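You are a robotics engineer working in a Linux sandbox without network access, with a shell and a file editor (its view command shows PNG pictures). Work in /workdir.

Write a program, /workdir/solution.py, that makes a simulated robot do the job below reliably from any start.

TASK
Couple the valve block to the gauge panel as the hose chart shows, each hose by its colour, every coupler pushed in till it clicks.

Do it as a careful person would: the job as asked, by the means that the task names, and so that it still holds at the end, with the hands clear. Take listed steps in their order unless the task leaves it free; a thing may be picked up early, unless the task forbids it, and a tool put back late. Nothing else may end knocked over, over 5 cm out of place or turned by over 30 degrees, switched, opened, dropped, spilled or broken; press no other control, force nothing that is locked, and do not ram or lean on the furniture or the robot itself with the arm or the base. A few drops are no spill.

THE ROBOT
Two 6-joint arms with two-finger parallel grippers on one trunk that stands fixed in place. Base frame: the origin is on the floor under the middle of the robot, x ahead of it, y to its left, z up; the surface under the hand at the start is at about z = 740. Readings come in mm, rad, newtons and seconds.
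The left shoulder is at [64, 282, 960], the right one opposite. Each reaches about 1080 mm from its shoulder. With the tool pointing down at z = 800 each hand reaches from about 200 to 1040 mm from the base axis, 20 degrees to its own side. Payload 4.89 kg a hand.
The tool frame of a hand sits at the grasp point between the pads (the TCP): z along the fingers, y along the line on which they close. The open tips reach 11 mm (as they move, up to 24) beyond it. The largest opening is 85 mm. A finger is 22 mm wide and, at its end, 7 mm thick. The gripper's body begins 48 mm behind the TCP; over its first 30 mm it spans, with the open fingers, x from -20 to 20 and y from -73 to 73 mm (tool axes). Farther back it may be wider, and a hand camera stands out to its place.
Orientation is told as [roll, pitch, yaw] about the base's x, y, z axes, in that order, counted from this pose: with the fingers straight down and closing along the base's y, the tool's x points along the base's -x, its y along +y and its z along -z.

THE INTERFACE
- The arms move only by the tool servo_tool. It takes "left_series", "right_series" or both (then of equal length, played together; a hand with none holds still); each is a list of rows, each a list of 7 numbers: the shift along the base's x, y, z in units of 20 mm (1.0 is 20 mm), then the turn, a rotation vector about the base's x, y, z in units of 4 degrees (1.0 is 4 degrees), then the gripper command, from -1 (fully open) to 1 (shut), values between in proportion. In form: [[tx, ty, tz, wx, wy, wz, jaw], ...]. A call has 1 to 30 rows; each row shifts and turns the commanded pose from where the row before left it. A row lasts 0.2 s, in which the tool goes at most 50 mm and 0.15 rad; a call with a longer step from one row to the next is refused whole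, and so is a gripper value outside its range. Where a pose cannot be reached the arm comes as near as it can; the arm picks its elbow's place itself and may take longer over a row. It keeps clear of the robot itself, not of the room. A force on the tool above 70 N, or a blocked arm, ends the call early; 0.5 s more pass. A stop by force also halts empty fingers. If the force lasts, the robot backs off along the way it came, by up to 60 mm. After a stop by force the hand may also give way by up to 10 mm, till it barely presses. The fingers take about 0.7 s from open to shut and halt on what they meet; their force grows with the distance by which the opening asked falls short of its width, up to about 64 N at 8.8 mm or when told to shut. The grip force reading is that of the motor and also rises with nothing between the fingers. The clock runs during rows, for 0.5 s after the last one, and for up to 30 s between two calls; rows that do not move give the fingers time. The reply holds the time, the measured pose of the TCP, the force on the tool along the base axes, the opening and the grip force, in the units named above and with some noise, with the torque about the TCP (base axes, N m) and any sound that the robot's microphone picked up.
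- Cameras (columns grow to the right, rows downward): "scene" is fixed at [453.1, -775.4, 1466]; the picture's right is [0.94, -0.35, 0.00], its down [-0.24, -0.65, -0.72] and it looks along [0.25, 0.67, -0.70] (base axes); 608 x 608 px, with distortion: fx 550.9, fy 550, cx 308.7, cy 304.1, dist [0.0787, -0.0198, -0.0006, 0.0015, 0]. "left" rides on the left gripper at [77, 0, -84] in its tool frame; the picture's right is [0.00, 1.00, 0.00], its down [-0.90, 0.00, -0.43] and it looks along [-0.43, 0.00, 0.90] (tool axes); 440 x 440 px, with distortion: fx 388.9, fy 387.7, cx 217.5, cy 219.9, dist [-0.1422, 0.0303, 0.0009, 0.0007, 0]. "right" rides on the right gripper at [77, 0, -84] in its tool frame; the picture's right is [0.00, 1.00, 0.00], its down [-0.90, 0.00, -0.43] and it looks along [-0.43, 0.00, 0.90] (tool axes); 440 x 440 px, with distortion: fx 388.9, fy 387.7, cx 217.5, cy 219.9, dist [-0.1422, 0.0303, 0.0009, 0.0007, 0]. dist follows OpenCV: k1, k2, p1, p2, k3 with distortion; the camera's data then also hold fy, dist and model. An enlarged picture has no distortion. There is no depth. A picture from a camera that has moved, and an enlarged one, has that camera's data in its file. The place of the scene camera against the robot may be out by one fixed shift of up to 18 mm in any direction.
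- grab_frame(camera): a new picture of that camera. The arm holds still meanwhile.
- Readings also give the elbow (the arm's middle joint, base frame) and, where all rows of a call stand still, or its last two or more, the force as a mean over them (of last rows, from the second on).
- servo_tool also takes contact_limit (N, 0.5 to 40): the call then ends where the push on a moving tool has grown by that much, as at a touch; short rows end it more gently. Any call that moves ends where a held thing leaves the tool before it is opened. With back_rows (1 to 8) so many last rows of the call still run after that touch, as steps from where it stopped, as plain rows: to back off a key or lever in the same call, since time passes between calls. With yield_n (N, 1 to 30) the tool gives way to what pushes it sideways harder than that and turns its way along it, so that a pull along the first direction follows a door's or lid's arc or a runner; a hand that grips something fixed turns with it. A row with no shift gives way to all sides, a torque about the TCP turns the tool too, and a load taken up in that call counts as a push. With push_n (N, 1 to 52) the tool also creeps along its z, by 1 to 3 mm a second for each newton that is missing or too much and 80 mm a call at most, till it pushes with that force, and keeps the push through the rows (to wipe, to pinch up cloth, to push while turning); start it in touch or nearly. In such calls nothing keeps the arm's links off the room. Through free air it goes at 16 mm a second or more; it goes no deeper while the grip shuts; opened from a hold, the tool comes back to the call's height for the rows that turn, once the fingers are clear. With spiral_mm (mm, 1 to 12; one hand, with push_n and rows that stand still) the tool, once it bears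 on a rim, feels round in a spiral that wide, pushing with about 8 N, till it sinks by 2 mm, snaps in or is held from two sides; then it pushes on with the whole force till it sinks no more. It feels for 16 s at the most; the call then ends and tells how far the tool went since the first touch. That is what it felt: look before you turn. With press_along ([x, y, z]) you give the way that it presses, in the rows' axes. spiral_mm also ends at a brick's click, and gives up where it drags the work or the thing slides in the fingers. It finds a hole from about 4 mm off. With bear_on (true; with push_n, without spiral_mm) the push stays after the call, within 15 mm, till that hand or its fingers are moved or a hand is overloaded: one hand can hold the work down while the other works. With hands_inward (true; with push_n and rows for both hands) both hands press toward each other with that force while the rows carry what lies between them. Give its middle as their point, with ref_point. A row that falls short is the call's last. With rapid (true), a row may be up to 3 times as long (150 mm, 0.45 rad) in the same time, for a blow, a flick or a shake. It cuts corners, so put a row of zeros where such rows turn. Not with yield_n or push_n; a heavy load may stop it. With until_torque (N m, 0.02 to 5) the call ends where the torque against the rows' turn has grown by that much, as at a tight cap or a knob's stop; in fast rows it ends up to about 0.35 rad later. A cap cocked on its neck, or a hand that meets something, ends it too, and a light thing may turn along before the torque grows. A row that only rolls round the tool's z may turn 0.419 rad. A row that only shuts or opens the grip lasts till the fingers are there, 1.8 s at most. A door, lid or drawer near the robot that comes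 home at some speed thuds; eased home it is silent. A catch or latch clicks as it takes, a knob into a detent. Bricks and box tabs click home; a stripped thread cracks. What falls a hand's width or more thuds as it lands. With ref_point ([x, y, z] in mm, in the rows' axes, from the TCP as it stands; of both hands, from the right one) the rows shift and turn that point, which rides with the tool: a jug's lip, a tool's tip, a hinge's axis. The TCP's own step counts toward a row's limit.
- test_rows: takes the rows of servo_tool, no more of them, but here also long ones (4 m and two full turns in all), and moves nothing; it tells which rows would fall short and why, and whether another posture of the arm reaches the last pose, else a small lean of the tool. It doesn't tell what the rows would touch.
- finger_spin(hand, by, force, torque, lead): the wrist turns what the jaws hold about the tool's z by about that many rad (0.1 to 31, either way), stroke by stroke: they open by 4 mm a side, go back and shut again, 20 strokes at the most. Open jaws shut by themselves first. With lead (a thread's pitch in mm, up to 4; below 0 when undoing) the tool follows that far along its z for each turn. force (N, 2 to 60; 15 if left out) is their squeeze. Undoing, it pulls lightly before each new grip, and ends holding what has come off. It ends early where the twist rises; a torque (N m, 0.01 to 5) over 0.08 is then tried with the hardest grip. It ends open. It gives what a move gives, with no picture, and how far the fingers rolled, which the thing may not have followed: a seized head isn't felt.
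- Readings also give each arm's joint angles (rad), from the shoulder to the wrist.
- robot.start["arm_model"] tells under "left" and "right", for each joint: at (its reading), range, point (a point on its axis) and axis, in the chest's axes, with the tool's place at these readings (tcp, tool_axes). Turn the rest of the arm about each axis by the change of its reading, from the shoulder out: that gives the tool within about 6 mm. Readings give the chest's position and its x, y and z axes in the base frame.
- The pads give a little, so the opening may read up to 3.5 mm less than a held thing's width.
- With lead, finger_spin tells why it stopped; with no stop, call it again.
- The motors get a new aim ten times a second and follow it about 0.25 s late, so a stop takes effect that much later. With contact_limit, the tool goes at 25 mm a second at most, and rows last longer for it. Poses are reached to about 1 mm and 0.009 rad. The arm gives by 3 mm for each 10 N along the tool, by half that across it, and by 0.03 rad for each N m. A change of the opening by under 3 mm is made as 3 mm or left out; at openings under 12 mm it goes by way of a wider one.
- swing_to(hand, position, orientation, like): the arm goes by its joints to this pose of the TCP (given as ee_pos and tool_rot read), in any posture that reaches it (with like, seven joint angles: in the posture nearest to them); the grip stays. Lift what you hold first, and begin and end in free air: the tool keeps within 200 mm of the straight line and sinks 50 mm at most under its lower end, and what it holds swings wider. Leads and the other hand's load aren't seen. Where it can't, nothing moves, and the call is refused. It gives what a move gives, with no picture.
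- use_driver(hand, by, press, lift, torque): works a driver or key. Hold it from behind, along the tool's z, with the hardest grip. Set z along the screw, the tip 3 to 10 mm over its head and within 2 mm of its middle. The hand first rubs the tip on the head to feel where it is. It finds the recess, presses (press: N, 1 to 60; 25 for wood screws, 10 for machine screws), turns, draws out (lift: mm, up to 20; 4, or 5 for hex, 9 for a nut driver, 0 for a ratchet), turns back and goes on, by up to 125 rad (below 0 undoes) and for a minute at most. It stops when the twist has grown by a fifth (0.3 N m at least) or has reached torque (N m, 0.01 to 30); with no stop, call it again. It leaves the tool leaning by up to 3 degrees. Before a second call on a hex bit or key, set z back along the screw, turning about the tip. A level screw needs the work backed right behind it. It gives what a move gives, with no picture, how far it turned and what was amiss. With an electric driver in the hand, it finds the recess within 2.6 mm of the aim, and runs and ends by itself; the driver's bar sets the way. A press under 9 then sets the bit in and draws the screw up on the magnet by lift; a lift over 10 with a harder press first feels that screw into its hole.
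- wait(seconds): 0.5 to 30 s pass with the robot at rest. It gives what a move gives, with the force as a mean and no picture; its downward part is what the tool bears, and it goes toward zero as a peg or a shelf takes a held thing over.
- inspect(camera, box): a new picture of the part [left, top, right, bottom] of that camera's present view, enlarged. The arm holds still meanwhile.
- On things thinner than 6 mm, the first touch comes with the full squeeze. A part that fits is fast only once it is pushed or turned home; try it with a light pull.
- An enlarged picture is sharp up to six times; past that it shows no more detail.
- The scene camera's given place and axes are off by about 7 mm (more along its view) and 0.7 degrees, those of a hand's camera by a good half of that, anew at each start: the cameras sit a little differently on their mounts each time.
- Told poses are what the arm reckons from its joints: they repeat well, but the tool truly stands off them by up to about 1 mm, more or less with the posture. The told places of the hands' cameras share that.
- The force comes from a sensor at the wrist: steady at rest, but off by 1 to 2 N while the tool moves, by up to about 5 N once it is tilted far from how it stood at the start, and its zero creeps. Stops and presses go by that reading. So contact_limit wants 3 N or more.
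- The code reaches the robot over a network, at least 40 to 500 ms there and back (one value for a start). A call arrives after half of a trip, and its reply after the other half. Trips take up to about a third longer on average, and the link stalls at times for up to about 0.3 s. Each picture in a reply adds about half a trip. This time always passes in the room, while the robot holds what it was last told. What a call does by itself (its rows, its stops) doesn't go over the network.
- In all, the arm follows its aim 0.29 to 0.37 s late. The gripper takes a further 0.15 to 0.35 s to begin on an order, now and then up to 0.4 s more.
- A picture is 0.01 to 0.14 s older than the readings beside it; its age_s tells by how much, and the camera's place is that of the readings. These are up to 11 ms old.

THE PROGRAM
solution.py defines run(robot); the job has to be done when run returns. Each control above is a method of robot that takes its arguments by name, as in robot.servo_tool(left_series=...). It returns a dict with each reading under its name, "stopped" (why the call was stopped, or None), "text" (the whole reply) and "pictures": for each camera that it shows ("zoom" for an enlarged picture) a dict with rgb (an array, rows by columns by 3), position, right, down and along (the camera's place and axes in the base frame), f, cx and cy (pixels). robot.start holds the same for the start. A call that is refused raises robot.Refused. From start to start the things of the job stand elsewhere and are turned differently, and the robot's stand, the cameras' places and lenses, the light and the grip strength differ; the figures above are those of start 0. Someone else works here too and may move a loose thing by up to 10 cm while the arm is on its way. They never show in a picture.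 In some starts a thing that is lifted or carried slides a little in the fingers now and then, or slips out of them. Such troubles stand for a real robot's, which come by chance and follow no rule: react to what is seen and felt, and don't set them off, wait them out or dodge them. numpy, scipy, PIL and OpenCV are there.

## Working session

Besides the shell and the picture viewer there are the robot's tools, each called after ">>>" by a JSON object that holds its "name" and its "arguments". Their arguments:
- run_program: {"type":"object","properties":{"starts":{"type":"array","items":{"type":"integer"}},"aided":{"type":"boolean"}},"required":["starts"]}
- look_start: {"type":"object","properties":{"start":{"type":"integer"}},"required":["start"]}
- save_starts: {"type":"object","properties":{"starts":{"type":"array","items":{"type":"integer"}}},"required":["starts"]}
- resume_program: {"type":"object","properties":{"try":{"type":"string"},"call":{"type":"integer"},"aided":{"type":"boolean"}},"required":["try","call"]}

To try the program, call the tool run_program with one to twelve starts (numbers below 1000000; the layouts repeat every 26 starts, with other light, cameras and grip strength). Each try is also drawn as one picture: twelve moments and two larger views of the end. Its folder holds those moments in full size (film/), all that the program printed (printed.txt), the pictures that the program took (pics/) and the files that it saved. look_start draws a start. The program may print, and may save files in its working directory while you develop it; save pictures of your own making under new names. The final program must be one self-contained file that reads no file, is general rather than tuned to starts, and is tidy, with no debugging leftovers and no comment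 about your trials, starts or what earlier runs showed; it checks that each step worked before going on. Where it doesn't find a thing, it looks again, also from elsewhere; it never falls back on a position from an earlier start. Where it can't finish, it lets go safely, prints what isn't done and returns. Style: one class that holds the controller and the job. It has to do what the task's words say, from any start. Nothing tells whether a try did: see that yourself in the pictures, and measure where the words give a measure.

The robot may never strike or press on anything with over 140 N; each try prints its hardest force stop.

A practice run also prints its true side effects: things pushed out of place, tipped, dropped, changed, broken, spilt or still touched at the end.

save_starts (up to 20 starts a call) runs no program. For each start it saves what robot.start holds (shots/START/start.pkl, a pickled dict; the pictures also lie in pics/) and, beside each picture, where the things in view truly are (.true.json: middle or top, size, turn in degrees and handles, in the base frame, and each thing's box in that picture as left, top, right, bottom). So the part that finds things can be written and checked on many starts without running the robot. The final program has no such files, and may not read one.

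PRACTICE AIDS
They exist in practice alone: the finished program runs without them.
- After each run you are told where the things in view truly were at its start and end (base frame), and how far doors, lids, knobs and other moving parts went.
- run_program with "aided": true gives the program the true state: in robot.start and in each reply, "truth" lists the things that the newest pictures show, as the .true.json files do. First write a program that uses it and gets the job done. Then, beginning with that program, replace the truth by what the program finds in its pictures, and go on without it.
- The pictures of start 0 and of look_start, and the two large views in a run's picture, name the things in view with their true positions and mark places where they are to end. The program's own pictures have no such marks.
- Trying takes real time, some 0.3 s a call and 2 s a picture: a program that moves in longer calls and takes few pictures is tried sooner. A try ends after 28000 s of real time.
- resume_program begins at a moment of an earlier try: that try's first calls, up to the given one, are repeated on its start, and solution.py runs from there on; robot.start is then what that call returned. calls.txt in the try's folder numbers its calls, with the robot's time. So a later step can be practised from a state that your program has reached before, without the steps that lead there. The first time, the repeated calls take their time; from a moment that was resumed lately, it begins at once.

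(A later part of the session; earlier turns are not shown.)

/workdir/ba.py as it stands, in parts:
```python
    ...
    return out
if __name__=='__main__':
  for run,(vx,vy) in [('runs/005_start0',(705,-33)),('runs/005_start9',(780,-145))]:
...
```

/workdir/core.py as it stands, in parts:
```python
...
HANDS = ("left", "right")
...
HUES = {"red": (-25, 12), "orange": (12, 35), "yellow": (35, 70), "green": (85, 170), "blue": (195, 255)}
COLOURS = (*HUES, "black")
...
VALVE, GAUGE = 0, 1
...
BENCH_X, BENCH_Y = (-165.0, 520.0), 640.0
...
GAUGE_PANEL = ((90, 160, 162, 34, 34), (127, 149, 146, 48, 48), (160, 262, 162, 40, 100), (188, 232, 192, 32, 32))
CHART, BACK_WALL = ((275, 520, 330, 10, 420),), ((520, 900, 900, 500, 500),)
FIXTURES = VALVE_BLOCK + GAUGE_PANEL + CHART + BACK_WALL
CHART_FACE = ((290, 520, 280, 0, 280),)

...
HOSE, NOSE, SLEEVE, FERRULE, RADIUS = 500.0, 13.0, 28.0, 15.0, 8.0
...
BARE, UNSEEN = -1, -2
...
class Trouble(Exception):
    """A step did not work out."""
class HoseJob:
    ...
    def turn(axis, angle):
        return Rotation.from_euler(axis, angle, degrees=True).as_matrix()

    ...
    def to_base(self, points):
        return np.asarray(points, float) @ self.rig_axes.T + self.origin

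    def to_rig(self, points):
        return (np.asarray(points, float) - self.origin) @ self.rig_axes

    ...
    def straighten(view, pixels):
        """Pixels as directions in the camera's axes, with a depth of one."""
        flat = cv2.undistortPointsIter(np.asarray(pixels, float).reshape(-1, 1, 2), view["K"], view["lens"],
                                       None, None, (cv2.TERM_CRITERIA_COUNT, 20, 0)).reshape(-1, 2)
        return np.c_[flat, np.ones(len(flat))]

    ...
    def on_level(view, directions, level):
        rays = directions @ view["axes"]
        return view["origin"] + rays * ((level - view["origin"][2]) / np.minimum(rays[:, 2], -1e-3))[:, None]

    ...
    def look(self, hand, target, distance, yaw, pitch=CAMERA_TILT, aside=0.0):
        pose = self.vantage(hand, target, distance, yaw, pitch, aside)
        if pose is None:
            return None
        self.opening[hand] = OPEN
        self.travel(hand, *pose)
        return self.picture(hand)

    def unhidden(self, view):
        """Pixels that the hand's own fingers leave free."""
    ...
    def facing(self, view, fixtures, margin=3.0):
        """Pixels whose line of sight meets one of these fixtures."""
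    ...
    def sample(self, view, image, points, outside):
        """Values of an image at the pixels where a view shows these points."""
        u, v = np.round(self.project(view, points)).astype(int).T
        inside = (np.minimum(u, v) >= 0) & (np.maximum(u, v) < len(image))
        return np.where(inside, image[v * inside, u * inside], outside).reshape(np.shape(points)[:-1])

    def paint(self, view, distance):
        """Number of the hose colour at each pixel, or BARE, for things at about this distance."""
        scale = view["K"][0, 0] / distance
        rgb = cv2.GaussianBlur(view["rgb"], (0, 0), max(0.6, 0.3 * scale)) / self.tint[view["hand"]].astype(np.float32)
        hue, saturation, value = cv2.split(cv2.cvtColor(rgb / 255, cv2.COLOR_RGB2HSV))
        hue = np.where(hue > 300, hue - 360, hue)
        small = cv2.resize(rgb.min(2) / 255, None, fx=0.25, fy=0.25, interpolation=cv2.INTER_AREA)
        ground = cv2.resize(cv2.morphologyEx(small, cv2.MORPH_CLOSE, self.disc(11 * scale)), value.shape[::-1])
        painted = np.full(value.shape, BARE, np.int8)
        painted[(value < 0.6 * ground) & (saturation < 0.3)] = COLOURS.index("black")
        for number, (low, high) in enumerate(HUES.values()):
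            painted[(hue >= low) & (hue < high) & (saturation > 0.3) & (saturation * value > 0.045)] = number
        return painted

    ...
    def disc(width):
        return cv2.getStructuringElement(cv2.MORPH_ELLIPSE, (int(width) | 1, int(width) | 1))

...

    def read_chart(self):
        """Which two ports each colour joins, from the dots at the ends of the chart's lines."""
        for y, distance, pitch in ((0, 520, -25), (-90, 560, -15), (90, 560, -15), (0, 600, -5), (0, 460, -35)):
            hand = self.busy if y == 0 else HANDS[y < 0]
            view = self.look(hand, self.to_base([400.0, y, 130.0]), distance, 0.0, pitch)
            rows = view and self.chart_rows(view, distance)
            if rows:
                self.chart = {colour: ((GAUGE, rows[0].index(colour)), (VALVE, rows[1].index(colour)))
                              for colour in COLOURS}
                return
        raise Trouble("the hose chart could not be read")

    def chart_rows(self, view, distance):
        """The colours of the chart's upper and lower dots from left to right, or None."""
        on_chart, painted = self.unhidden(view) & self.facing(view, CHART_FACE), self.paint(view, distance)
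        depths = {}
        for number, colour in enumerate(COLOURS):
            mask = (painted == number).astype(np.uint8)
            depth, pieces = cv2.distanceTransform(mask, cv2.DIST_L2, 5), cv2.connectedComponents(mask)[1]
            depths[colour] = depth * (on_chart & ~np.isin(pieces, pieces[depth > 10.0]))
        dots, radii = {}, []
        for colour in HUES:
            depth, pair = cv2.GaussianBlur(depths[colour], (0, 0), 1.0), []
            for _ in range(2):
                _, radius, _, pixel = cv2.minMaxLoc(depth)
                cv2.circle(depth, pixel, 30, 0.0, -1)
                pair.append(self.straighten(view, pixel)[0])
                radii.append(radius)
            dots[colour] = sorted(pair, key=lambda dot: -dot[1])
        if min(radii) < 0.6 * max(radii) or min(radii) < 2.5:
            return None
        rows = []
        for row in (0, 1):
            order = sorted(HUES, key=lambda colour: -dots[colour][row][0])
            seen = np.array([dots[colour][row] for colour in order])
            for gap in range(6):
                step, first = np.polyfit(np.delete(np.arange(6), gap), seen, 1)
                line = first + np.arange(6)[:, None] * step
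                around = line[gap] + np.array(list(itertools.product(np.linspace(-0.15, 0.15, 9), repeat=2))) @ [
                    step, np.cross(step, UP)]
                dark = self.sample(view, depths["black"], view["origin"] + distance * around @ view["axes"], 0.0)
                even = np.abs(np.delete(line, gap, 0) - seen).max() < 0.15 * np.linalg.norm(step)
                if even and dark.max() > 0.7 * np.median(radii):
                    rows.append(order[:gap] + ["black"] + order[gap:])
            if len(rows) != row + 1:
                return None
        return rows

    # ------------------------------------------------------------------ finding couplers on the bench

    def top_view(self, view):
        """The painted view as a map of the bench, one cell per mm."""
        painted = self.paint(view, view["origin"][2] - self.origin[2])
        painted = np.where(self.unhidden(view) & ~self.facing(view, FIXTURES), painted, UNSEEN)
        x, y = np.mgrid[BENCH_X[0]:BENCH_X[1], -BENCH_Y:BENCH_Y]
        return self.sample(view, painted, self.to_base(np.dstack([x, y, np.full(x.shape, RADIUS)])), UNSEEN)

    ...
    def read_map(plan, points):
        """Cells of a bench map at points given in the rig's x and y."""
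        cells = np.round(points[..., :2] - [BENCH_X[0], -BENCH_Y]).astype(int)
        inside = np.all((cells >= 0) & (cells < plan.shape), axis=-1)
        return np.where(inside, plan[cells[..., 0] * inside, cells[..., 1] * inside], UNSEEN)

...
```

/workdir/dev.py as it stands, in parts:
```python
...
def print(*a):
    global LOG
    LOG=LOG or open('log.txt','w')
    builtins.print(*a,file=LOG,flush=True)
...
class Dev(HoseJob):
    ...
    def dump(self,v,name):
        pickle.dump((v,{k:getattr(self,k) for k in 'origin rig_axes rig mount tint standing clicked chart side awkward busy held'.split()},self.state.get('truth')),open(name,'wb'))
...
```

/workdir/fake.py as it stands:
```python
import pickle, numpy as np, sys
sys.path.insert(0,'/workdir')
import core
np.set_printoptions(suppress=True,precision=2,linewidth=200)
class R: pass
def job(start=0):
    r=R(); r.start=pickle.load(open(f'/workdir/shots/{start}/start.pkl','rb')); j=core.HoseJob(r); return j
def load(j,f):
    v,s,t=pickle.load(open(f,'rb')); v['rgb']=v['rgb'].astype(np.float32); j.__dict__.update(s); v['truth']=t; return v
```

View /workdir/v/a.png

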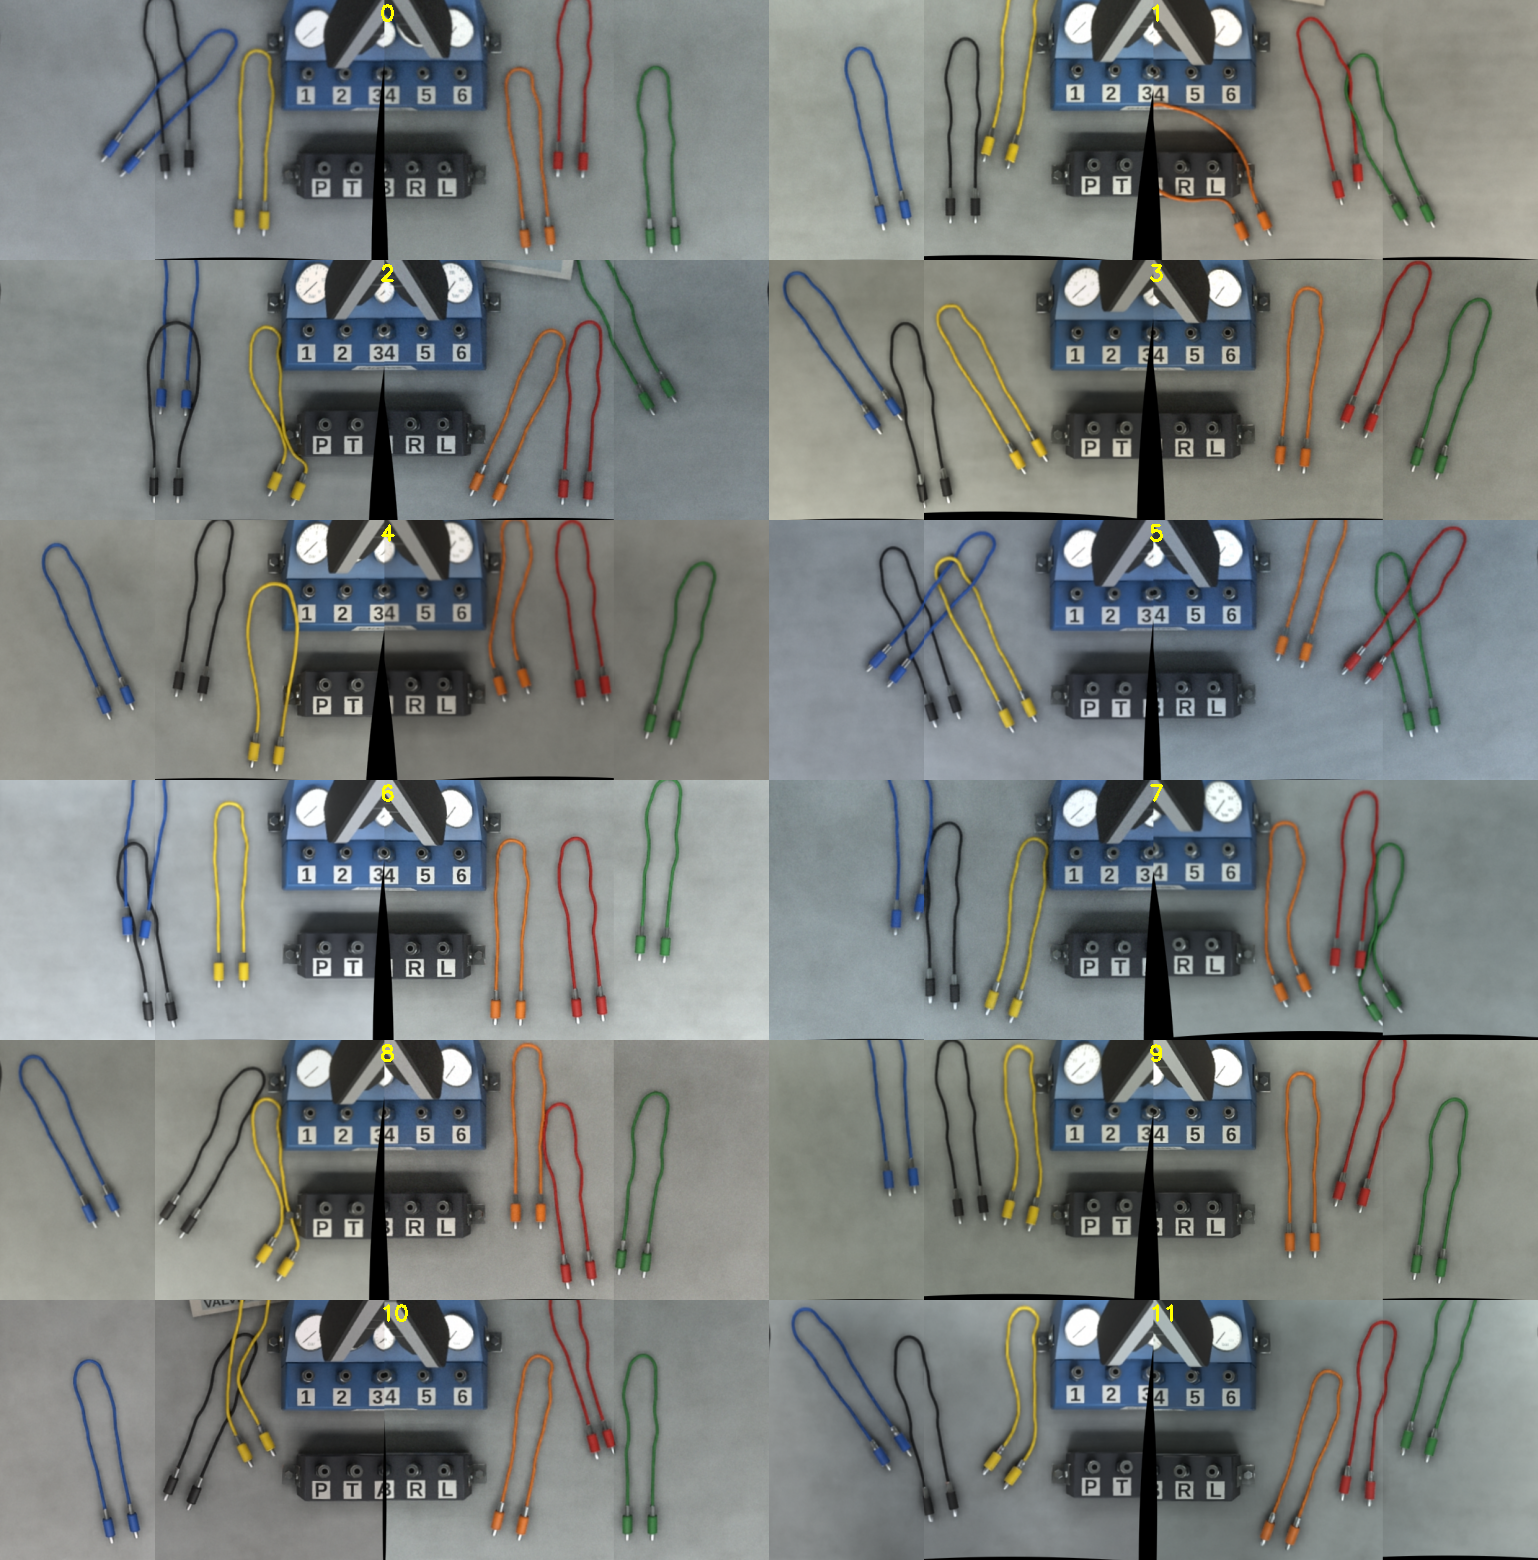

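```bash
cd /workdir
cat > t5.py <<'E'
from fake import *
import cv2
ims=[]
for s in range(12):
    j=job(s); v=load(j,f'runs/017_start{s}/v301.pkl'); im=v['rgb']; g=np.percentile(im.max(2),80)
    r=cv2.GaussianBlur(im.max(2),(0,0),1.5)/g
    lev=np.digitize(r,[.25,.33,.41,.5,.6,.75]); pal=np.array([[0,0,0],[0,0,200],[0,160,0],[200,200,0],[220,0,0],[150,150,150],[230,230,230]],np.uint8)
    ims.append(np.hstack([cv2.resize(im.astype(np.uint8),(260,260),interpolation=cv2.INTER_AREA),cv2.resize(pal[lev],(260,260),interpolation=cv2.INTER_NEAREST)])[...,::-1])
cv2.imwrite('v/a.png',np.vstack([np.hstack(ims[i:i+3]) for i in range(0,12,3)]))
ims=[]
for s,n in ((2,100),(2,103),(11,100),(10,101),(1,101),(6,101)):
    j=job(s); v=load(j,f'runs/017_start{s}/v{n}.pkl'); from core import *
    on=j.unhidden(v)&j.facing(v,CHART_FACE)
    pal=np.array([[255,0,0],[255,128,0],[255,255,0],[0,200,0],[0,0,255],[0,0,0],[90,90,90],[200,200,200]],np.uint8)
    ims.append(np.hstack([v['rgb'].astype(np.uint8),pal[np.where(on,j.paint(v,520),-2)]])[...,::-1]); print(s,n,j.chart_rows(v,520))
cv2.imwrite('v/b.png',np.vstack([np.hstack(ims[i:i+2]) for i in range(0,6,2)]))
E
python t5.py; for s in 0 1 2 3 4 5 6 7 8 9 10 11; do echo $s $(grep chart_rows runs/017_start$s/log.txt | awk '{print ($6=="None")?"-":"ok"}'); done | tr '\n' ';'
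```

```text
2 100 None
2 103 None
11 100 None
10 101 None
1 101 None
6 101 None
0 ok ok ok ok;1 ok - ok ok;2 - - - -;3 ok ok ok ok;4 ok ok ok ok;5 ok ok ok ok;6 ok - ok -;7 ok ok ok ok;8 ok ok ok ok;9 ok ok ok ok;10 - - - -;11 - - ok ok;
```

View /workdir/v/a.png

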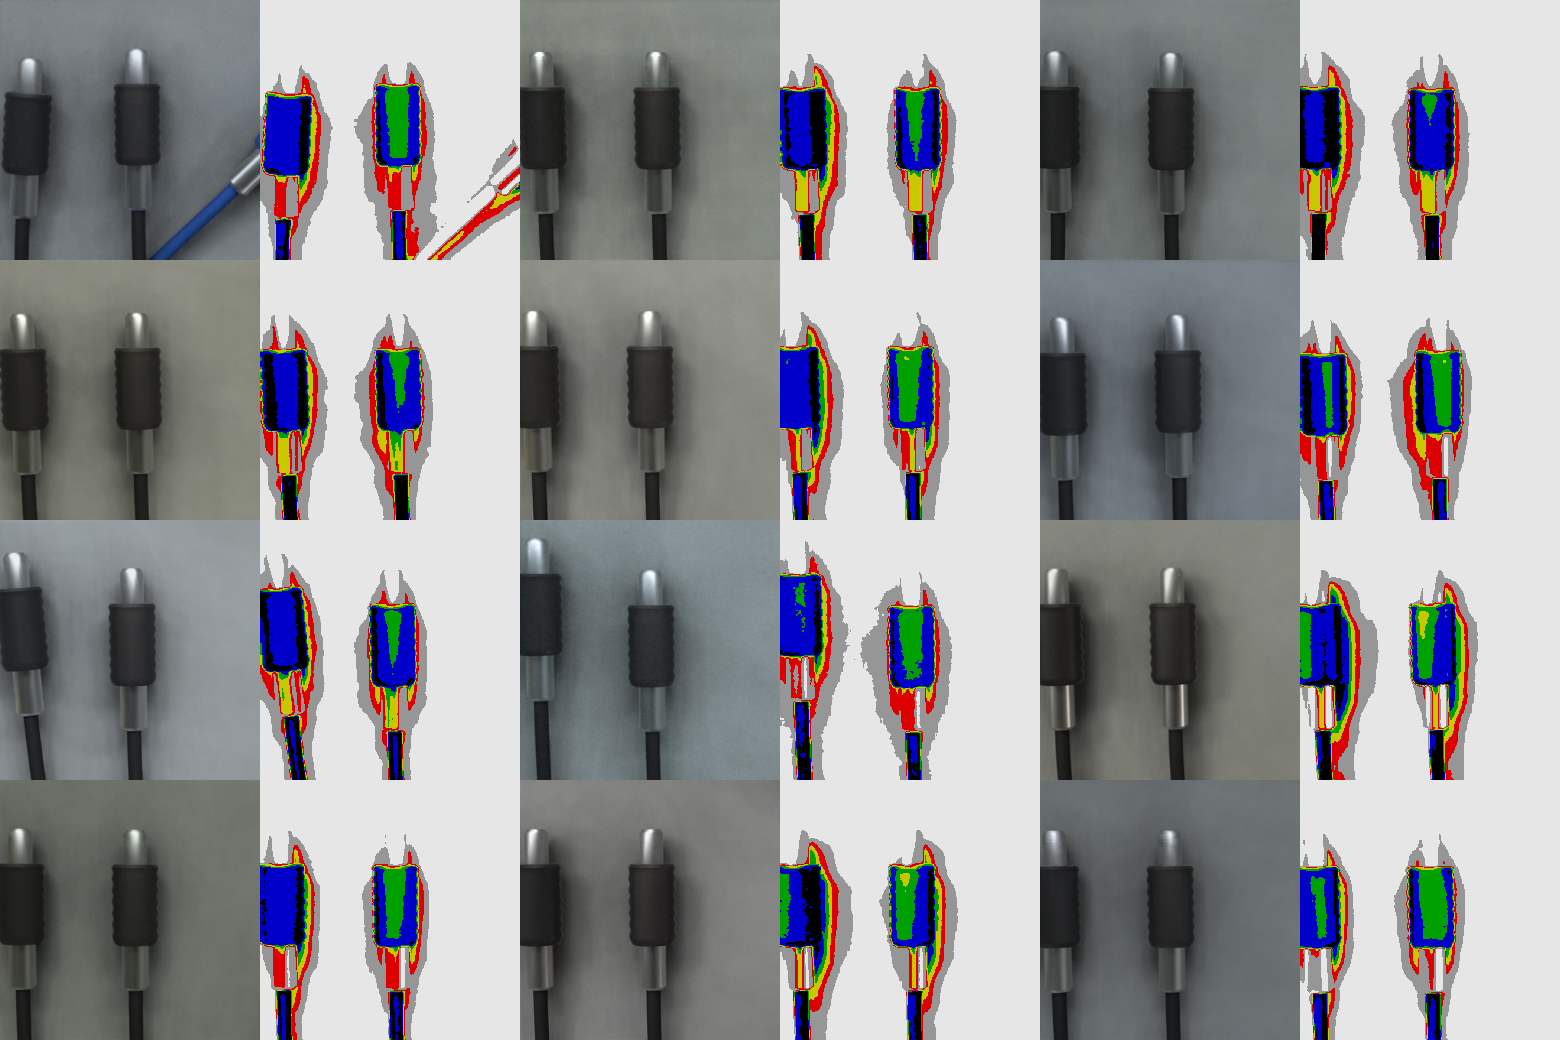

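View /workdir/v/b.png

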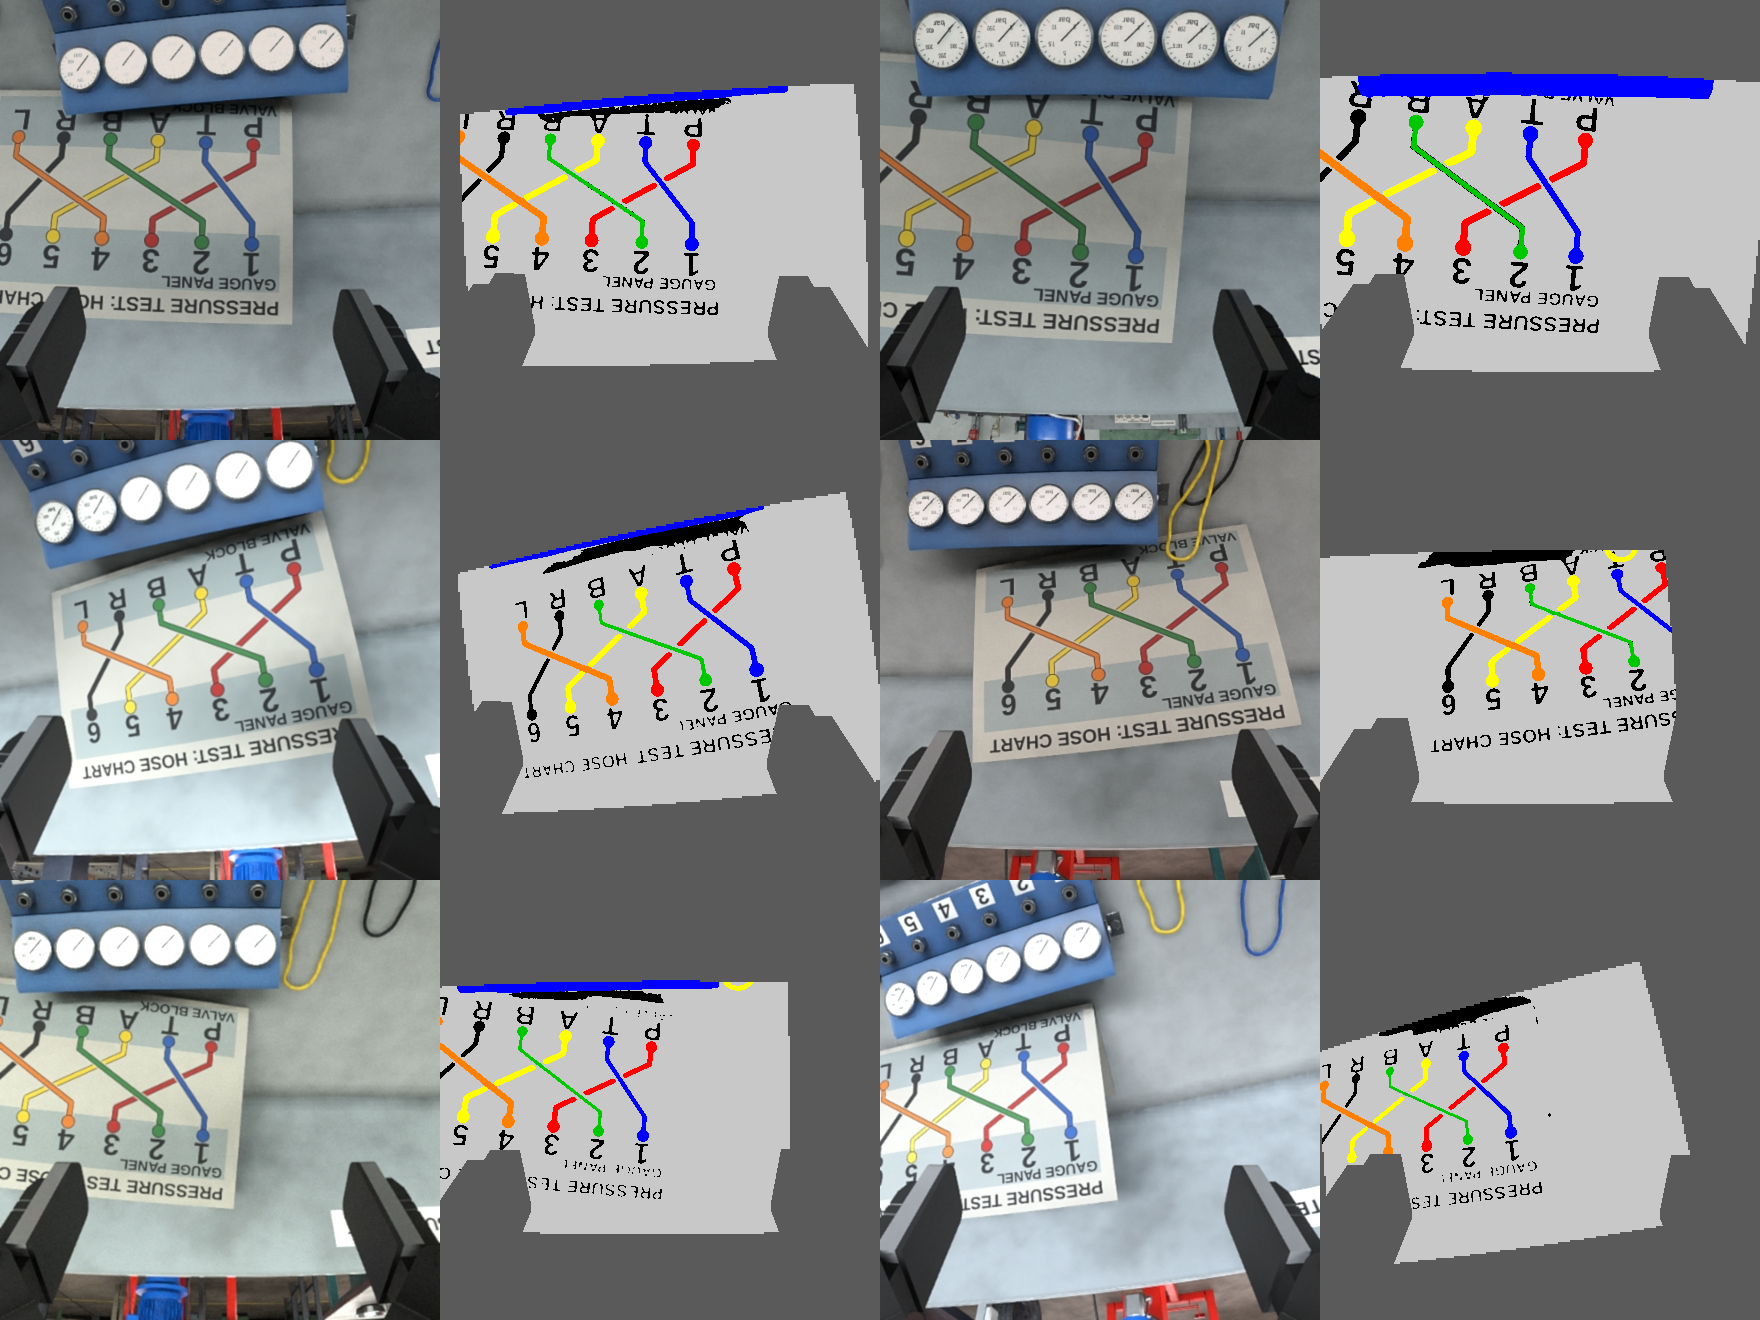

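```bash
cd /workdir && cp core.py core_v2.py && python - <<'E'
s=open('core.py').read()
a=s.index("    def read_chart(self):"); b=s.index("    # ------------------------------------------------------------------ finding couplers on the bench")
new='''    def read_chart(self):
        """Which two ports each colour joins, from the dots at the ends of the chart's lines."""
        for (distance, pitch), y in itertools.product(((540, -20), (620, -10), (460, -35)), (0, -130, 130)):
            view = self.look(HANDS[y < 0] if y else self.busy, self.to_base([400.0, y, 130.0]), distance, 0.0, pitch)
            rows = view and self.chart_rows(view, distance)
            if rows:
                self.chart = {colour: ((GAUGE, rows[0].index(colour)), (VALVE, rows[1].index(colour)))
                              for colour in COLOURS}
                return
        raise Trouble("the hose chart could not be read")

    def chart_rows(self, view, distance):
        """The colours of the chart's upper and lower dots from left to right, or None."""
        on_chart, painted = self.unhidden(view) & self.facing(view, CHART_FACE), self.paint(view, distance, 0.6)
        pixels = np.argwhere(on_chart & (painted != BARE))
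        directions = self.straighten(view, pixels[:, ::-1])[:, :2]
        depths = {}
        for number, colour in enumerate(COLOURS):
            mask = (painted == number).astype(np.uint8)
            depth, pieces = cv2.distanceTransform(mask, cv2.DIST_L2, 5), cv2.connectedComponents(mask)[1]
            depths[colour] = cv2.GaussianBlur(depth * ~np.isin(pieces, pieces[depth > 10.0]), (0, 0), 1.0)[tuple(pixels.T)]
        dots = {}
        for colour in HUES:
            first = depths[colour].argmax()
            second = (depths[colour] * (np.abs(pixels[:, 0] - pixels[first, 0]) > 40)).argmax()
            dots[colour] = sorted((first, second), key=lambda dot: -pixels[dot, 0])
        rows = []
        for row in (0, 1):
            found = {colour: dots[colour][row] for colour in HUES}
            off = np.abs(np.polyval(np.polyfit(*directions[list(found.values())].T, 1), directions[:, 0]) - directions[:, 1])
            found["black"] = (depths["black"] * (off < 0.01)).argmax()
            order = sorted(COLOURS, key=lambda colour: -directions[found[colour], 0])
            steps = -np.diff([directions[found[colour], 0] for colour in order])
            radii = [depths[colour][dot] for colour, dot in found.items()]
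            if (off[list(found.values())].max() >= 0.01 or steps.min() < 0.65 * steps.max()
                    or min(radii) < max(0.55 * max(radii), 2.5)):
                return None
            rows.append(order)
        return rows

'''
s=s[:a]+new+s[b:]
s=s.replace("CHART_FACE = ((290, 520, 280, 0, 280),)","CHART_FACE = ((280, 520, 420, 0, 280),)").replace("(275, 520, 330, 10, 420)","(275, 520, 400, 10, 420)")
s=s.replace('''    def paint(self, view, distance):
        """Number of the hose colour at each pixel, or BARE, for things at about this distance."""''','''    def paint(self, view, distance, darkness=0.47):
        """Number of the hose colour at each pixel, or BARE, for things at about this distance."""''').replace("(value < 0.6 * ground)","(value < darkness * ground)")
open('core.py','w').write(s)
E
cat > t2.py <<'E'
from fake import *
good=[['blue', 'green', 'red', 'orange', 'yellow', 'black'], ['red', 'blue', 'yellow', 'green', 'black', 'orange']]
for s in range(12):
    j=job(s); o=[]
    for n,d in zip(range(100,104),(520,560,600,460)):
        r=j.chart_rows(load(j,f'runs/017_start{s}/v{n}.pkl'),d); o.append('-' if r is None else 'ok' if r==good else 'WRONG')
    print(s,*o,end='; ')
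j=job(2); print([j.chart_rows(load(j,f'runs/016_start2/v{n:03d}.pkl'),540)==good for n in range(13,18)])
E
python t2.py
```

```text
0 ok ok ok ok; 1 ok - ok ok; 2 ok - ok -; 3 ok ok ok ok; 4 ok ok ok ok; 5 ok ok ok ok; 6 ok - ok -; 7 ok ok ok ok; 8 ok ok ok ok; 9 ok ok ok ok; 10 - ok ok -; 11 ok - ok ok; [True, True, False, True, False]
```

```bash
cd /workdir && cat > ds.py <<'E'
from fake import *
from core import *
import glob,pickle
def shade(j,view):
    scale=view["K"][0,0]/(view["origin"][2]-j.origin[2])
    rgb=cv2.GaussianBlur(view["rgb"],(0,0),0.6)/j.tint[view["hand"]].astype(np.float32)
    small=cv2.resize(rgb.min(2),None,fx=.25,fy=.25,interpolation=cv2.INTER_AREA)
    ground=cv2.resize(cv2.morphologyEx(small,cv2.MORPH_CLOSE,j.disc(11*scale)),rgb.shape[:2])
    return rgb.max(2)/np.maximum(ground,1)
D=[];seen=set()
for d in sorted(glob.glob('runs/01[67]_start*'))+sorted(glob.glob('runs/011_start*')):
    st=int(d.split('start')[1]); j=job(st)
    for f in sorted(glob.glob(d+'/v*.pkl')):
        v,s,t=pickle.load(open(f,'rb'))
        if len(s['rig'])<2 or not t or v['K'][0,0]>500 or v['opening']<80 or v['axes'][2][2]>-0.9 or not 240<v['origin'][2]-740<450: continue
        cs=[x for x in t if 'coupler' in x['name']]
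        key=(d,tuple(np.round(v['origin']/60)),tuple(tuple(np.round(np.array(x['centre'])/15)) for x in cs if x['centre'][2]<765))
        if key in seen or not key[2]: continue
        seen.add(key); v=load(j,f)
        plan=j.top_view(v); x,y=np.mgrid[BENCH_X[0]:BENCH_X[1],-BENCH_Y:BENCH_Y]
        sh=j.sample(v,shade(j,v),j.to_base(np.dstack([x,y,np.full(x.shape,RADIUS)])),1.0)
        tr=[(x['name'].split()[0],j.to_rig(j.on_level(v,((np.array(x['centre'])-v['origin'])@v['axes'].T)[None],748.5)[0]),x['centre'][2],x['yaw']+90,x['tilt']) for x in cs]
        ok=np.argwhere(plan!=UNSEEN)
        if len(ok)==0: continue
        D.append((f,__import__('zlib').compress(pickle.dumps((plan,(np.clip(sh,0,1.27)*200).astype(np.uint8))),1),tr,len(t)))
pickle.dump(D,open('ds.pkl','wb')); print(len(D))
E
time python ds.py; ls -la ds.pkl
```

```text
1001
-rw-r--r-- 1 agent agent 122524862 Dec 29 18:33 ds.pkl
real	3m34.966s
user	6m47.318s
sys	0m18.562s
```

```bash
cd /workdir && cat > tr.py <<'E'
from fake import *
from core import *
import zlib,sys
j=job(0); D=pickle.load(open('ds.pkl','rb'))
yaws=np.arange(0,360,7.5); turns=np.array([j.turn("z",y)[:2,:2] for y in yaws])
def feats(plan,sh,number,spots):
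    def grid(b,a): return spots[:,None,None]+np.array(list(itertools.product(b,a)),float)@turns.transpose(0,2,1)
    def own(b,a): return (j.read_map(plan,grid(b,a))==number).mean(2)
    def lit(b,a): return np.maximum(j.read_map(sh,grid(b,a)),0)/200.
    body=own(range(-12,13,4),(-6,-3,0,3,6)); s1=own(range(-12,13,4),(-11,)); s2=own(range(-12,13,4),(11,))
    F=dict(body=body,smin=np.minimum(s1,s2),smax=np.maximum(s1,s2),nose=own((-18,-21,-24,-27),(-3,0,3)),nosef=own((-18,-22,-26),(-7,7)),
      fer=own((18,21,24),(-3,0,3)),ferf=own((19,22,25),(-7,7)),hose=np.max([own((33,36,39,42),(a,)) for a in (-3,0,3)],0),hosef=own((33,36,39,42),(-7,7)),
      ahead=np.max([own((-31,-34,-37,-40),(a,)) for a in (-3,0,3)],0),front=own((-12,),(-6,-3,0,3,6)),
      nlit=lit((-17,-20,-23),(-2,0,2)).mean(2),nmax=lit((-17,-20,-23),(-2,0,2)).max(2),flit=lit((18,21,24),(-3,0,3)).mean(2),blit=lit(range(-10,11,5),(-5,0,5)).mean(2),
      bstd=lit(range(-10,11,5),(-5,0,5)).std(2))
    return F
out=[]
for k,(f,z,tr,nt) in enumerate(D):
    plan,sh=pickle.loads(zlib.decompress(z)); sh=sh.astype(np.int16)
    for number,c in enumerate(COLOURS):
        T=[t for t in tr if t[0]==c]
        if c=='orange' and len(T)<2: continue
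        if c!='black' and (k+number)%3: continue
        dense=cv2.blur((plan==number).astype(np.float32),(13,13))
        spots=np.argwhere(dense[::2,::2]>0.55)*2.0+[BENCH_X[0],-BENCH_Y]
        spots=spots[(spots[:,0]<260)&(spots[:,0]>-158)]
        if len(spots)>1500: spots=spots[np.random.choice(len(spots),1500,replace=False)]
        vis=[t for t in T if t[2]<760 and (j.read_map(plan,t[1][:2]+np.array(list(itertools.product((-25,0,25),repeat=2))))!=UNSEEN).all()]
        if len(spots)==0:
            if vis: out.append((f,c,spots,None,T,vis))
            continue
        F=feats(plan,sh,number,spots); X=np.stack(list(F.values()),-1).astype(np.float16); keep=np.argwhere(F['body']>0.6)
        out.append((f,c,np.c_[spots[keep[:,0]],yaws[keep[:,1]]].astype(np.float32),X[tuple(keep.T)],T,vis))
pickle.dump((list(F),out),open('ft.pkl','wb')); print(len(out),sum(len(o[2]) for o in out))
E
time python tr.py
```

```text
1084 2253864
real	1m3.845s
user	1m3.333s
sys	0m0.676s
```

```bash
cd /workdir && cat > tr2.py <<'E'
import pickle,numpy as np,sys
from scipy.optimize import minimize
np.set_printoptions(suppress=True,precision=2,linewidth=200)
names,out=pickle.load(open('ft.pkl','rb'))
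def wrap(a,p=360): return (a+p/2)%p-p/2
def evaluate(w,sel,thr=0,show=False):
    hit=miss=fp=0; bad=[]
    for f,c,P,X,T,vis in sel:
        found=[]
        if X is not None and len(X):
            s=X.astype(np.float32)@w[:-1]+w[-1]
            while s.max()>thr:
                i=s.argmax(); found.append((P[i],s[i])); a=np.radians(P[i,2]); d=P[:,:2]-P[i,:2]
                s[(np.abs(d@[np.cos(a),np.sin(a)])<26)&(np.abs(d@[-np.sin(a),np.cos(a)])<13)]=-99
        for t in vis:
            if any(np.linalg.norm(p[:2]-t[1][:2])<7 and (abs(wrap(p[2]-t[3],180))<20 or abs(t[4]-90)>3) for p,_ in found): hit+=1
            else: miss+=1; bad.append(('miss',f,c,t[1][:2].round(),t[2],t[4]))
        for p,s in found:
            if not any(np.linalg.norm(p[:2]-t[1][:2])<10 for t in T): fp+=1; bad.append(('fp',f,c,p,s))
    return (hit,miss,fp),bad
w0=np.zeros(len(names)+1)
for k,v in dict(body=1,hose=.3,smin=-.25,smax=-.25,nose=-.13,nosef=-.27,ferf=-.3,ahead=-.1).items(): w0[names.index(k)]=v
w0[-1]=-.85
def train(sel,use,w):
    idx=[names.index(u) for u in use]
    for it in range(3):
        pos=[];neg=[]
        for f,c,P,X,T,vis in sel:
            if X is None or not len(X): continue
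            X=X.astype(np.float32); s=X@w[:-1]; far=np.ones(len(P),bool)
            for t in T:
                d=np.linalg.norm(P[:,:2]-t[1][:2],axis=1); a=np.abs(wrap(P[:,2]-t[3],180))
                near=(d<4.5)&((a<12)|(abs(t[4]-90)>3))
                if any(t is v for v in vis) and near.any():
                    i=np.flatnonzero(near)[s[near].argmax()]; pos.append(X[i]); far&=(d>8)|(np.abs(wrap(P[:,2]-P[i,2]))>30)
                else: far&=d>22
            if far.any(): neg+=list(X[far][np.argsort(-s[far])[:12:2]])+list(X[far][np.random.randint(far.sum(),size=3)])
        A=np.c_[np.array(pos+neg)[:,idx],np.ones(len(pos)+len(neg))]; y=np.r_[np.ones(len(pos)),-np.ones(len(neg))]; cw=np.where(y>0,3,1)
        def loss(u):
            m=y*(A@u); return (cw*np.logaddexp(0,-m)).sum()+.3*(u[:-1]**2).sum(), -(cw*y/(1+np.exp(m)))@A+.6*np.r_[u[:-1],0]
        u=minimize(loss,np.zeros(A.shape[1]),jac=True).x; w=np.zeros(len(names)+1); w[idx]=u[:-1]; w[-1]=u[-1]
    return w
if __name__=='__main__':
  for tag,sel in (('black',[o for o in out if o[1]=='black']),('col',[o for o in out if o[1]!='black']),('all',out)):
    print(tag,evaluate(w0,sel)[0])
    for use in (names,'body smin nose nosef fer ferf hose ahead nmax'.split()):
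        w=train(sel,use,w0); print('  ',{n:round(float(x),1) for n,x in zip(names+['b'],w) if x},[evaluate(w,sel,t)[0] for t in (0,-2)])
E
python tr2.py 2>&1 | grep -v Warn
```

```text
black (368, 165, 155)
   {'body': 1.5, 'smin': 2.4, 'smax': -0.4, 'nose': -1.9, 'nosef': -3.5, 'fer': -0.1, 'ferf': 1.4, 'hose': 3.5, 'hosef': -8.2, 'ahead': -3.4, 'front': 3.9, 'nlit': 3.3, 'nmax': 4.2, 'flit': 2.5, 'blit': -2.0, 'bstd': -4.9, 'b': -14.9} [(428, 105, 13), (450, 83, 85)]
   {'body': 6.3, 'smin': 1.6, 'nose': -0.4, 'nosef': -0.6, 'fer': -5.1, 'ferf': -0.7, 'hose': 3.6, 'ahead': -3.1, 'nmax': 7.5, 'b': -16.0} [(434, 99, 8), (450, 83, 71)]
col (466, 11, 245)
   {'body': 7.6, 'smin': -4.1, 'smax': -0.5, 'nose': -3.3, 'nosef': -1.5, 'fer': -4.5, 'ferf': -1.4, 'hose': 5.2, 'hosef': -5.3, 'ahead': -2.9, 'front': 4.8, 'nlit': 1.8, 'nmax': 4.3, 'flit': -3.7, 'blit': -0.9, 'bstd': -2.9, 'b': -17.0} [(462, 15, 0), (466, 11, 10)]
   {'body': 13.8, 'smin': -4.4, 'nose': -1.7, 'nosef': -1.0, 'fer': -5.1, 'ferf': -3.0, 'hose': 4.8, 'ahead': -3.9, 'nmax': 6.5, 'b': -23.8} [(460, 17, 4), (466, 11, 22)]
all (834, 176, 400)
   {'body': 3.6, 'smin': -0.0, 'smax': -0.5, 'nose': -4.0, 'nosef': -3.6, 'fer': -3.1, 'ferf': 1.5, 'hose': 4.3, 'hosef': -7.3, 'ahead': -3.4, 'front': 4.3, 'nlit': 1.2, 'nmax': 5.4, 'flit': -2.3, 'blit': -1.9, 'bstd': -5.0, 'b': -12.9} [(885, 125, 13), (916, 94, 79)]
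   {'body': 9.1, 'smin': -0.3, 'nose': -1.7, 'nosef': -0.2, 'fer': -8.2, 'ferf': -0.5, 'hose': 4.1, 'ahead': -3.3, 'nmax': 7.9, 'b': -20.0} [(872, 138, 27), (910, 100, 90)]
```

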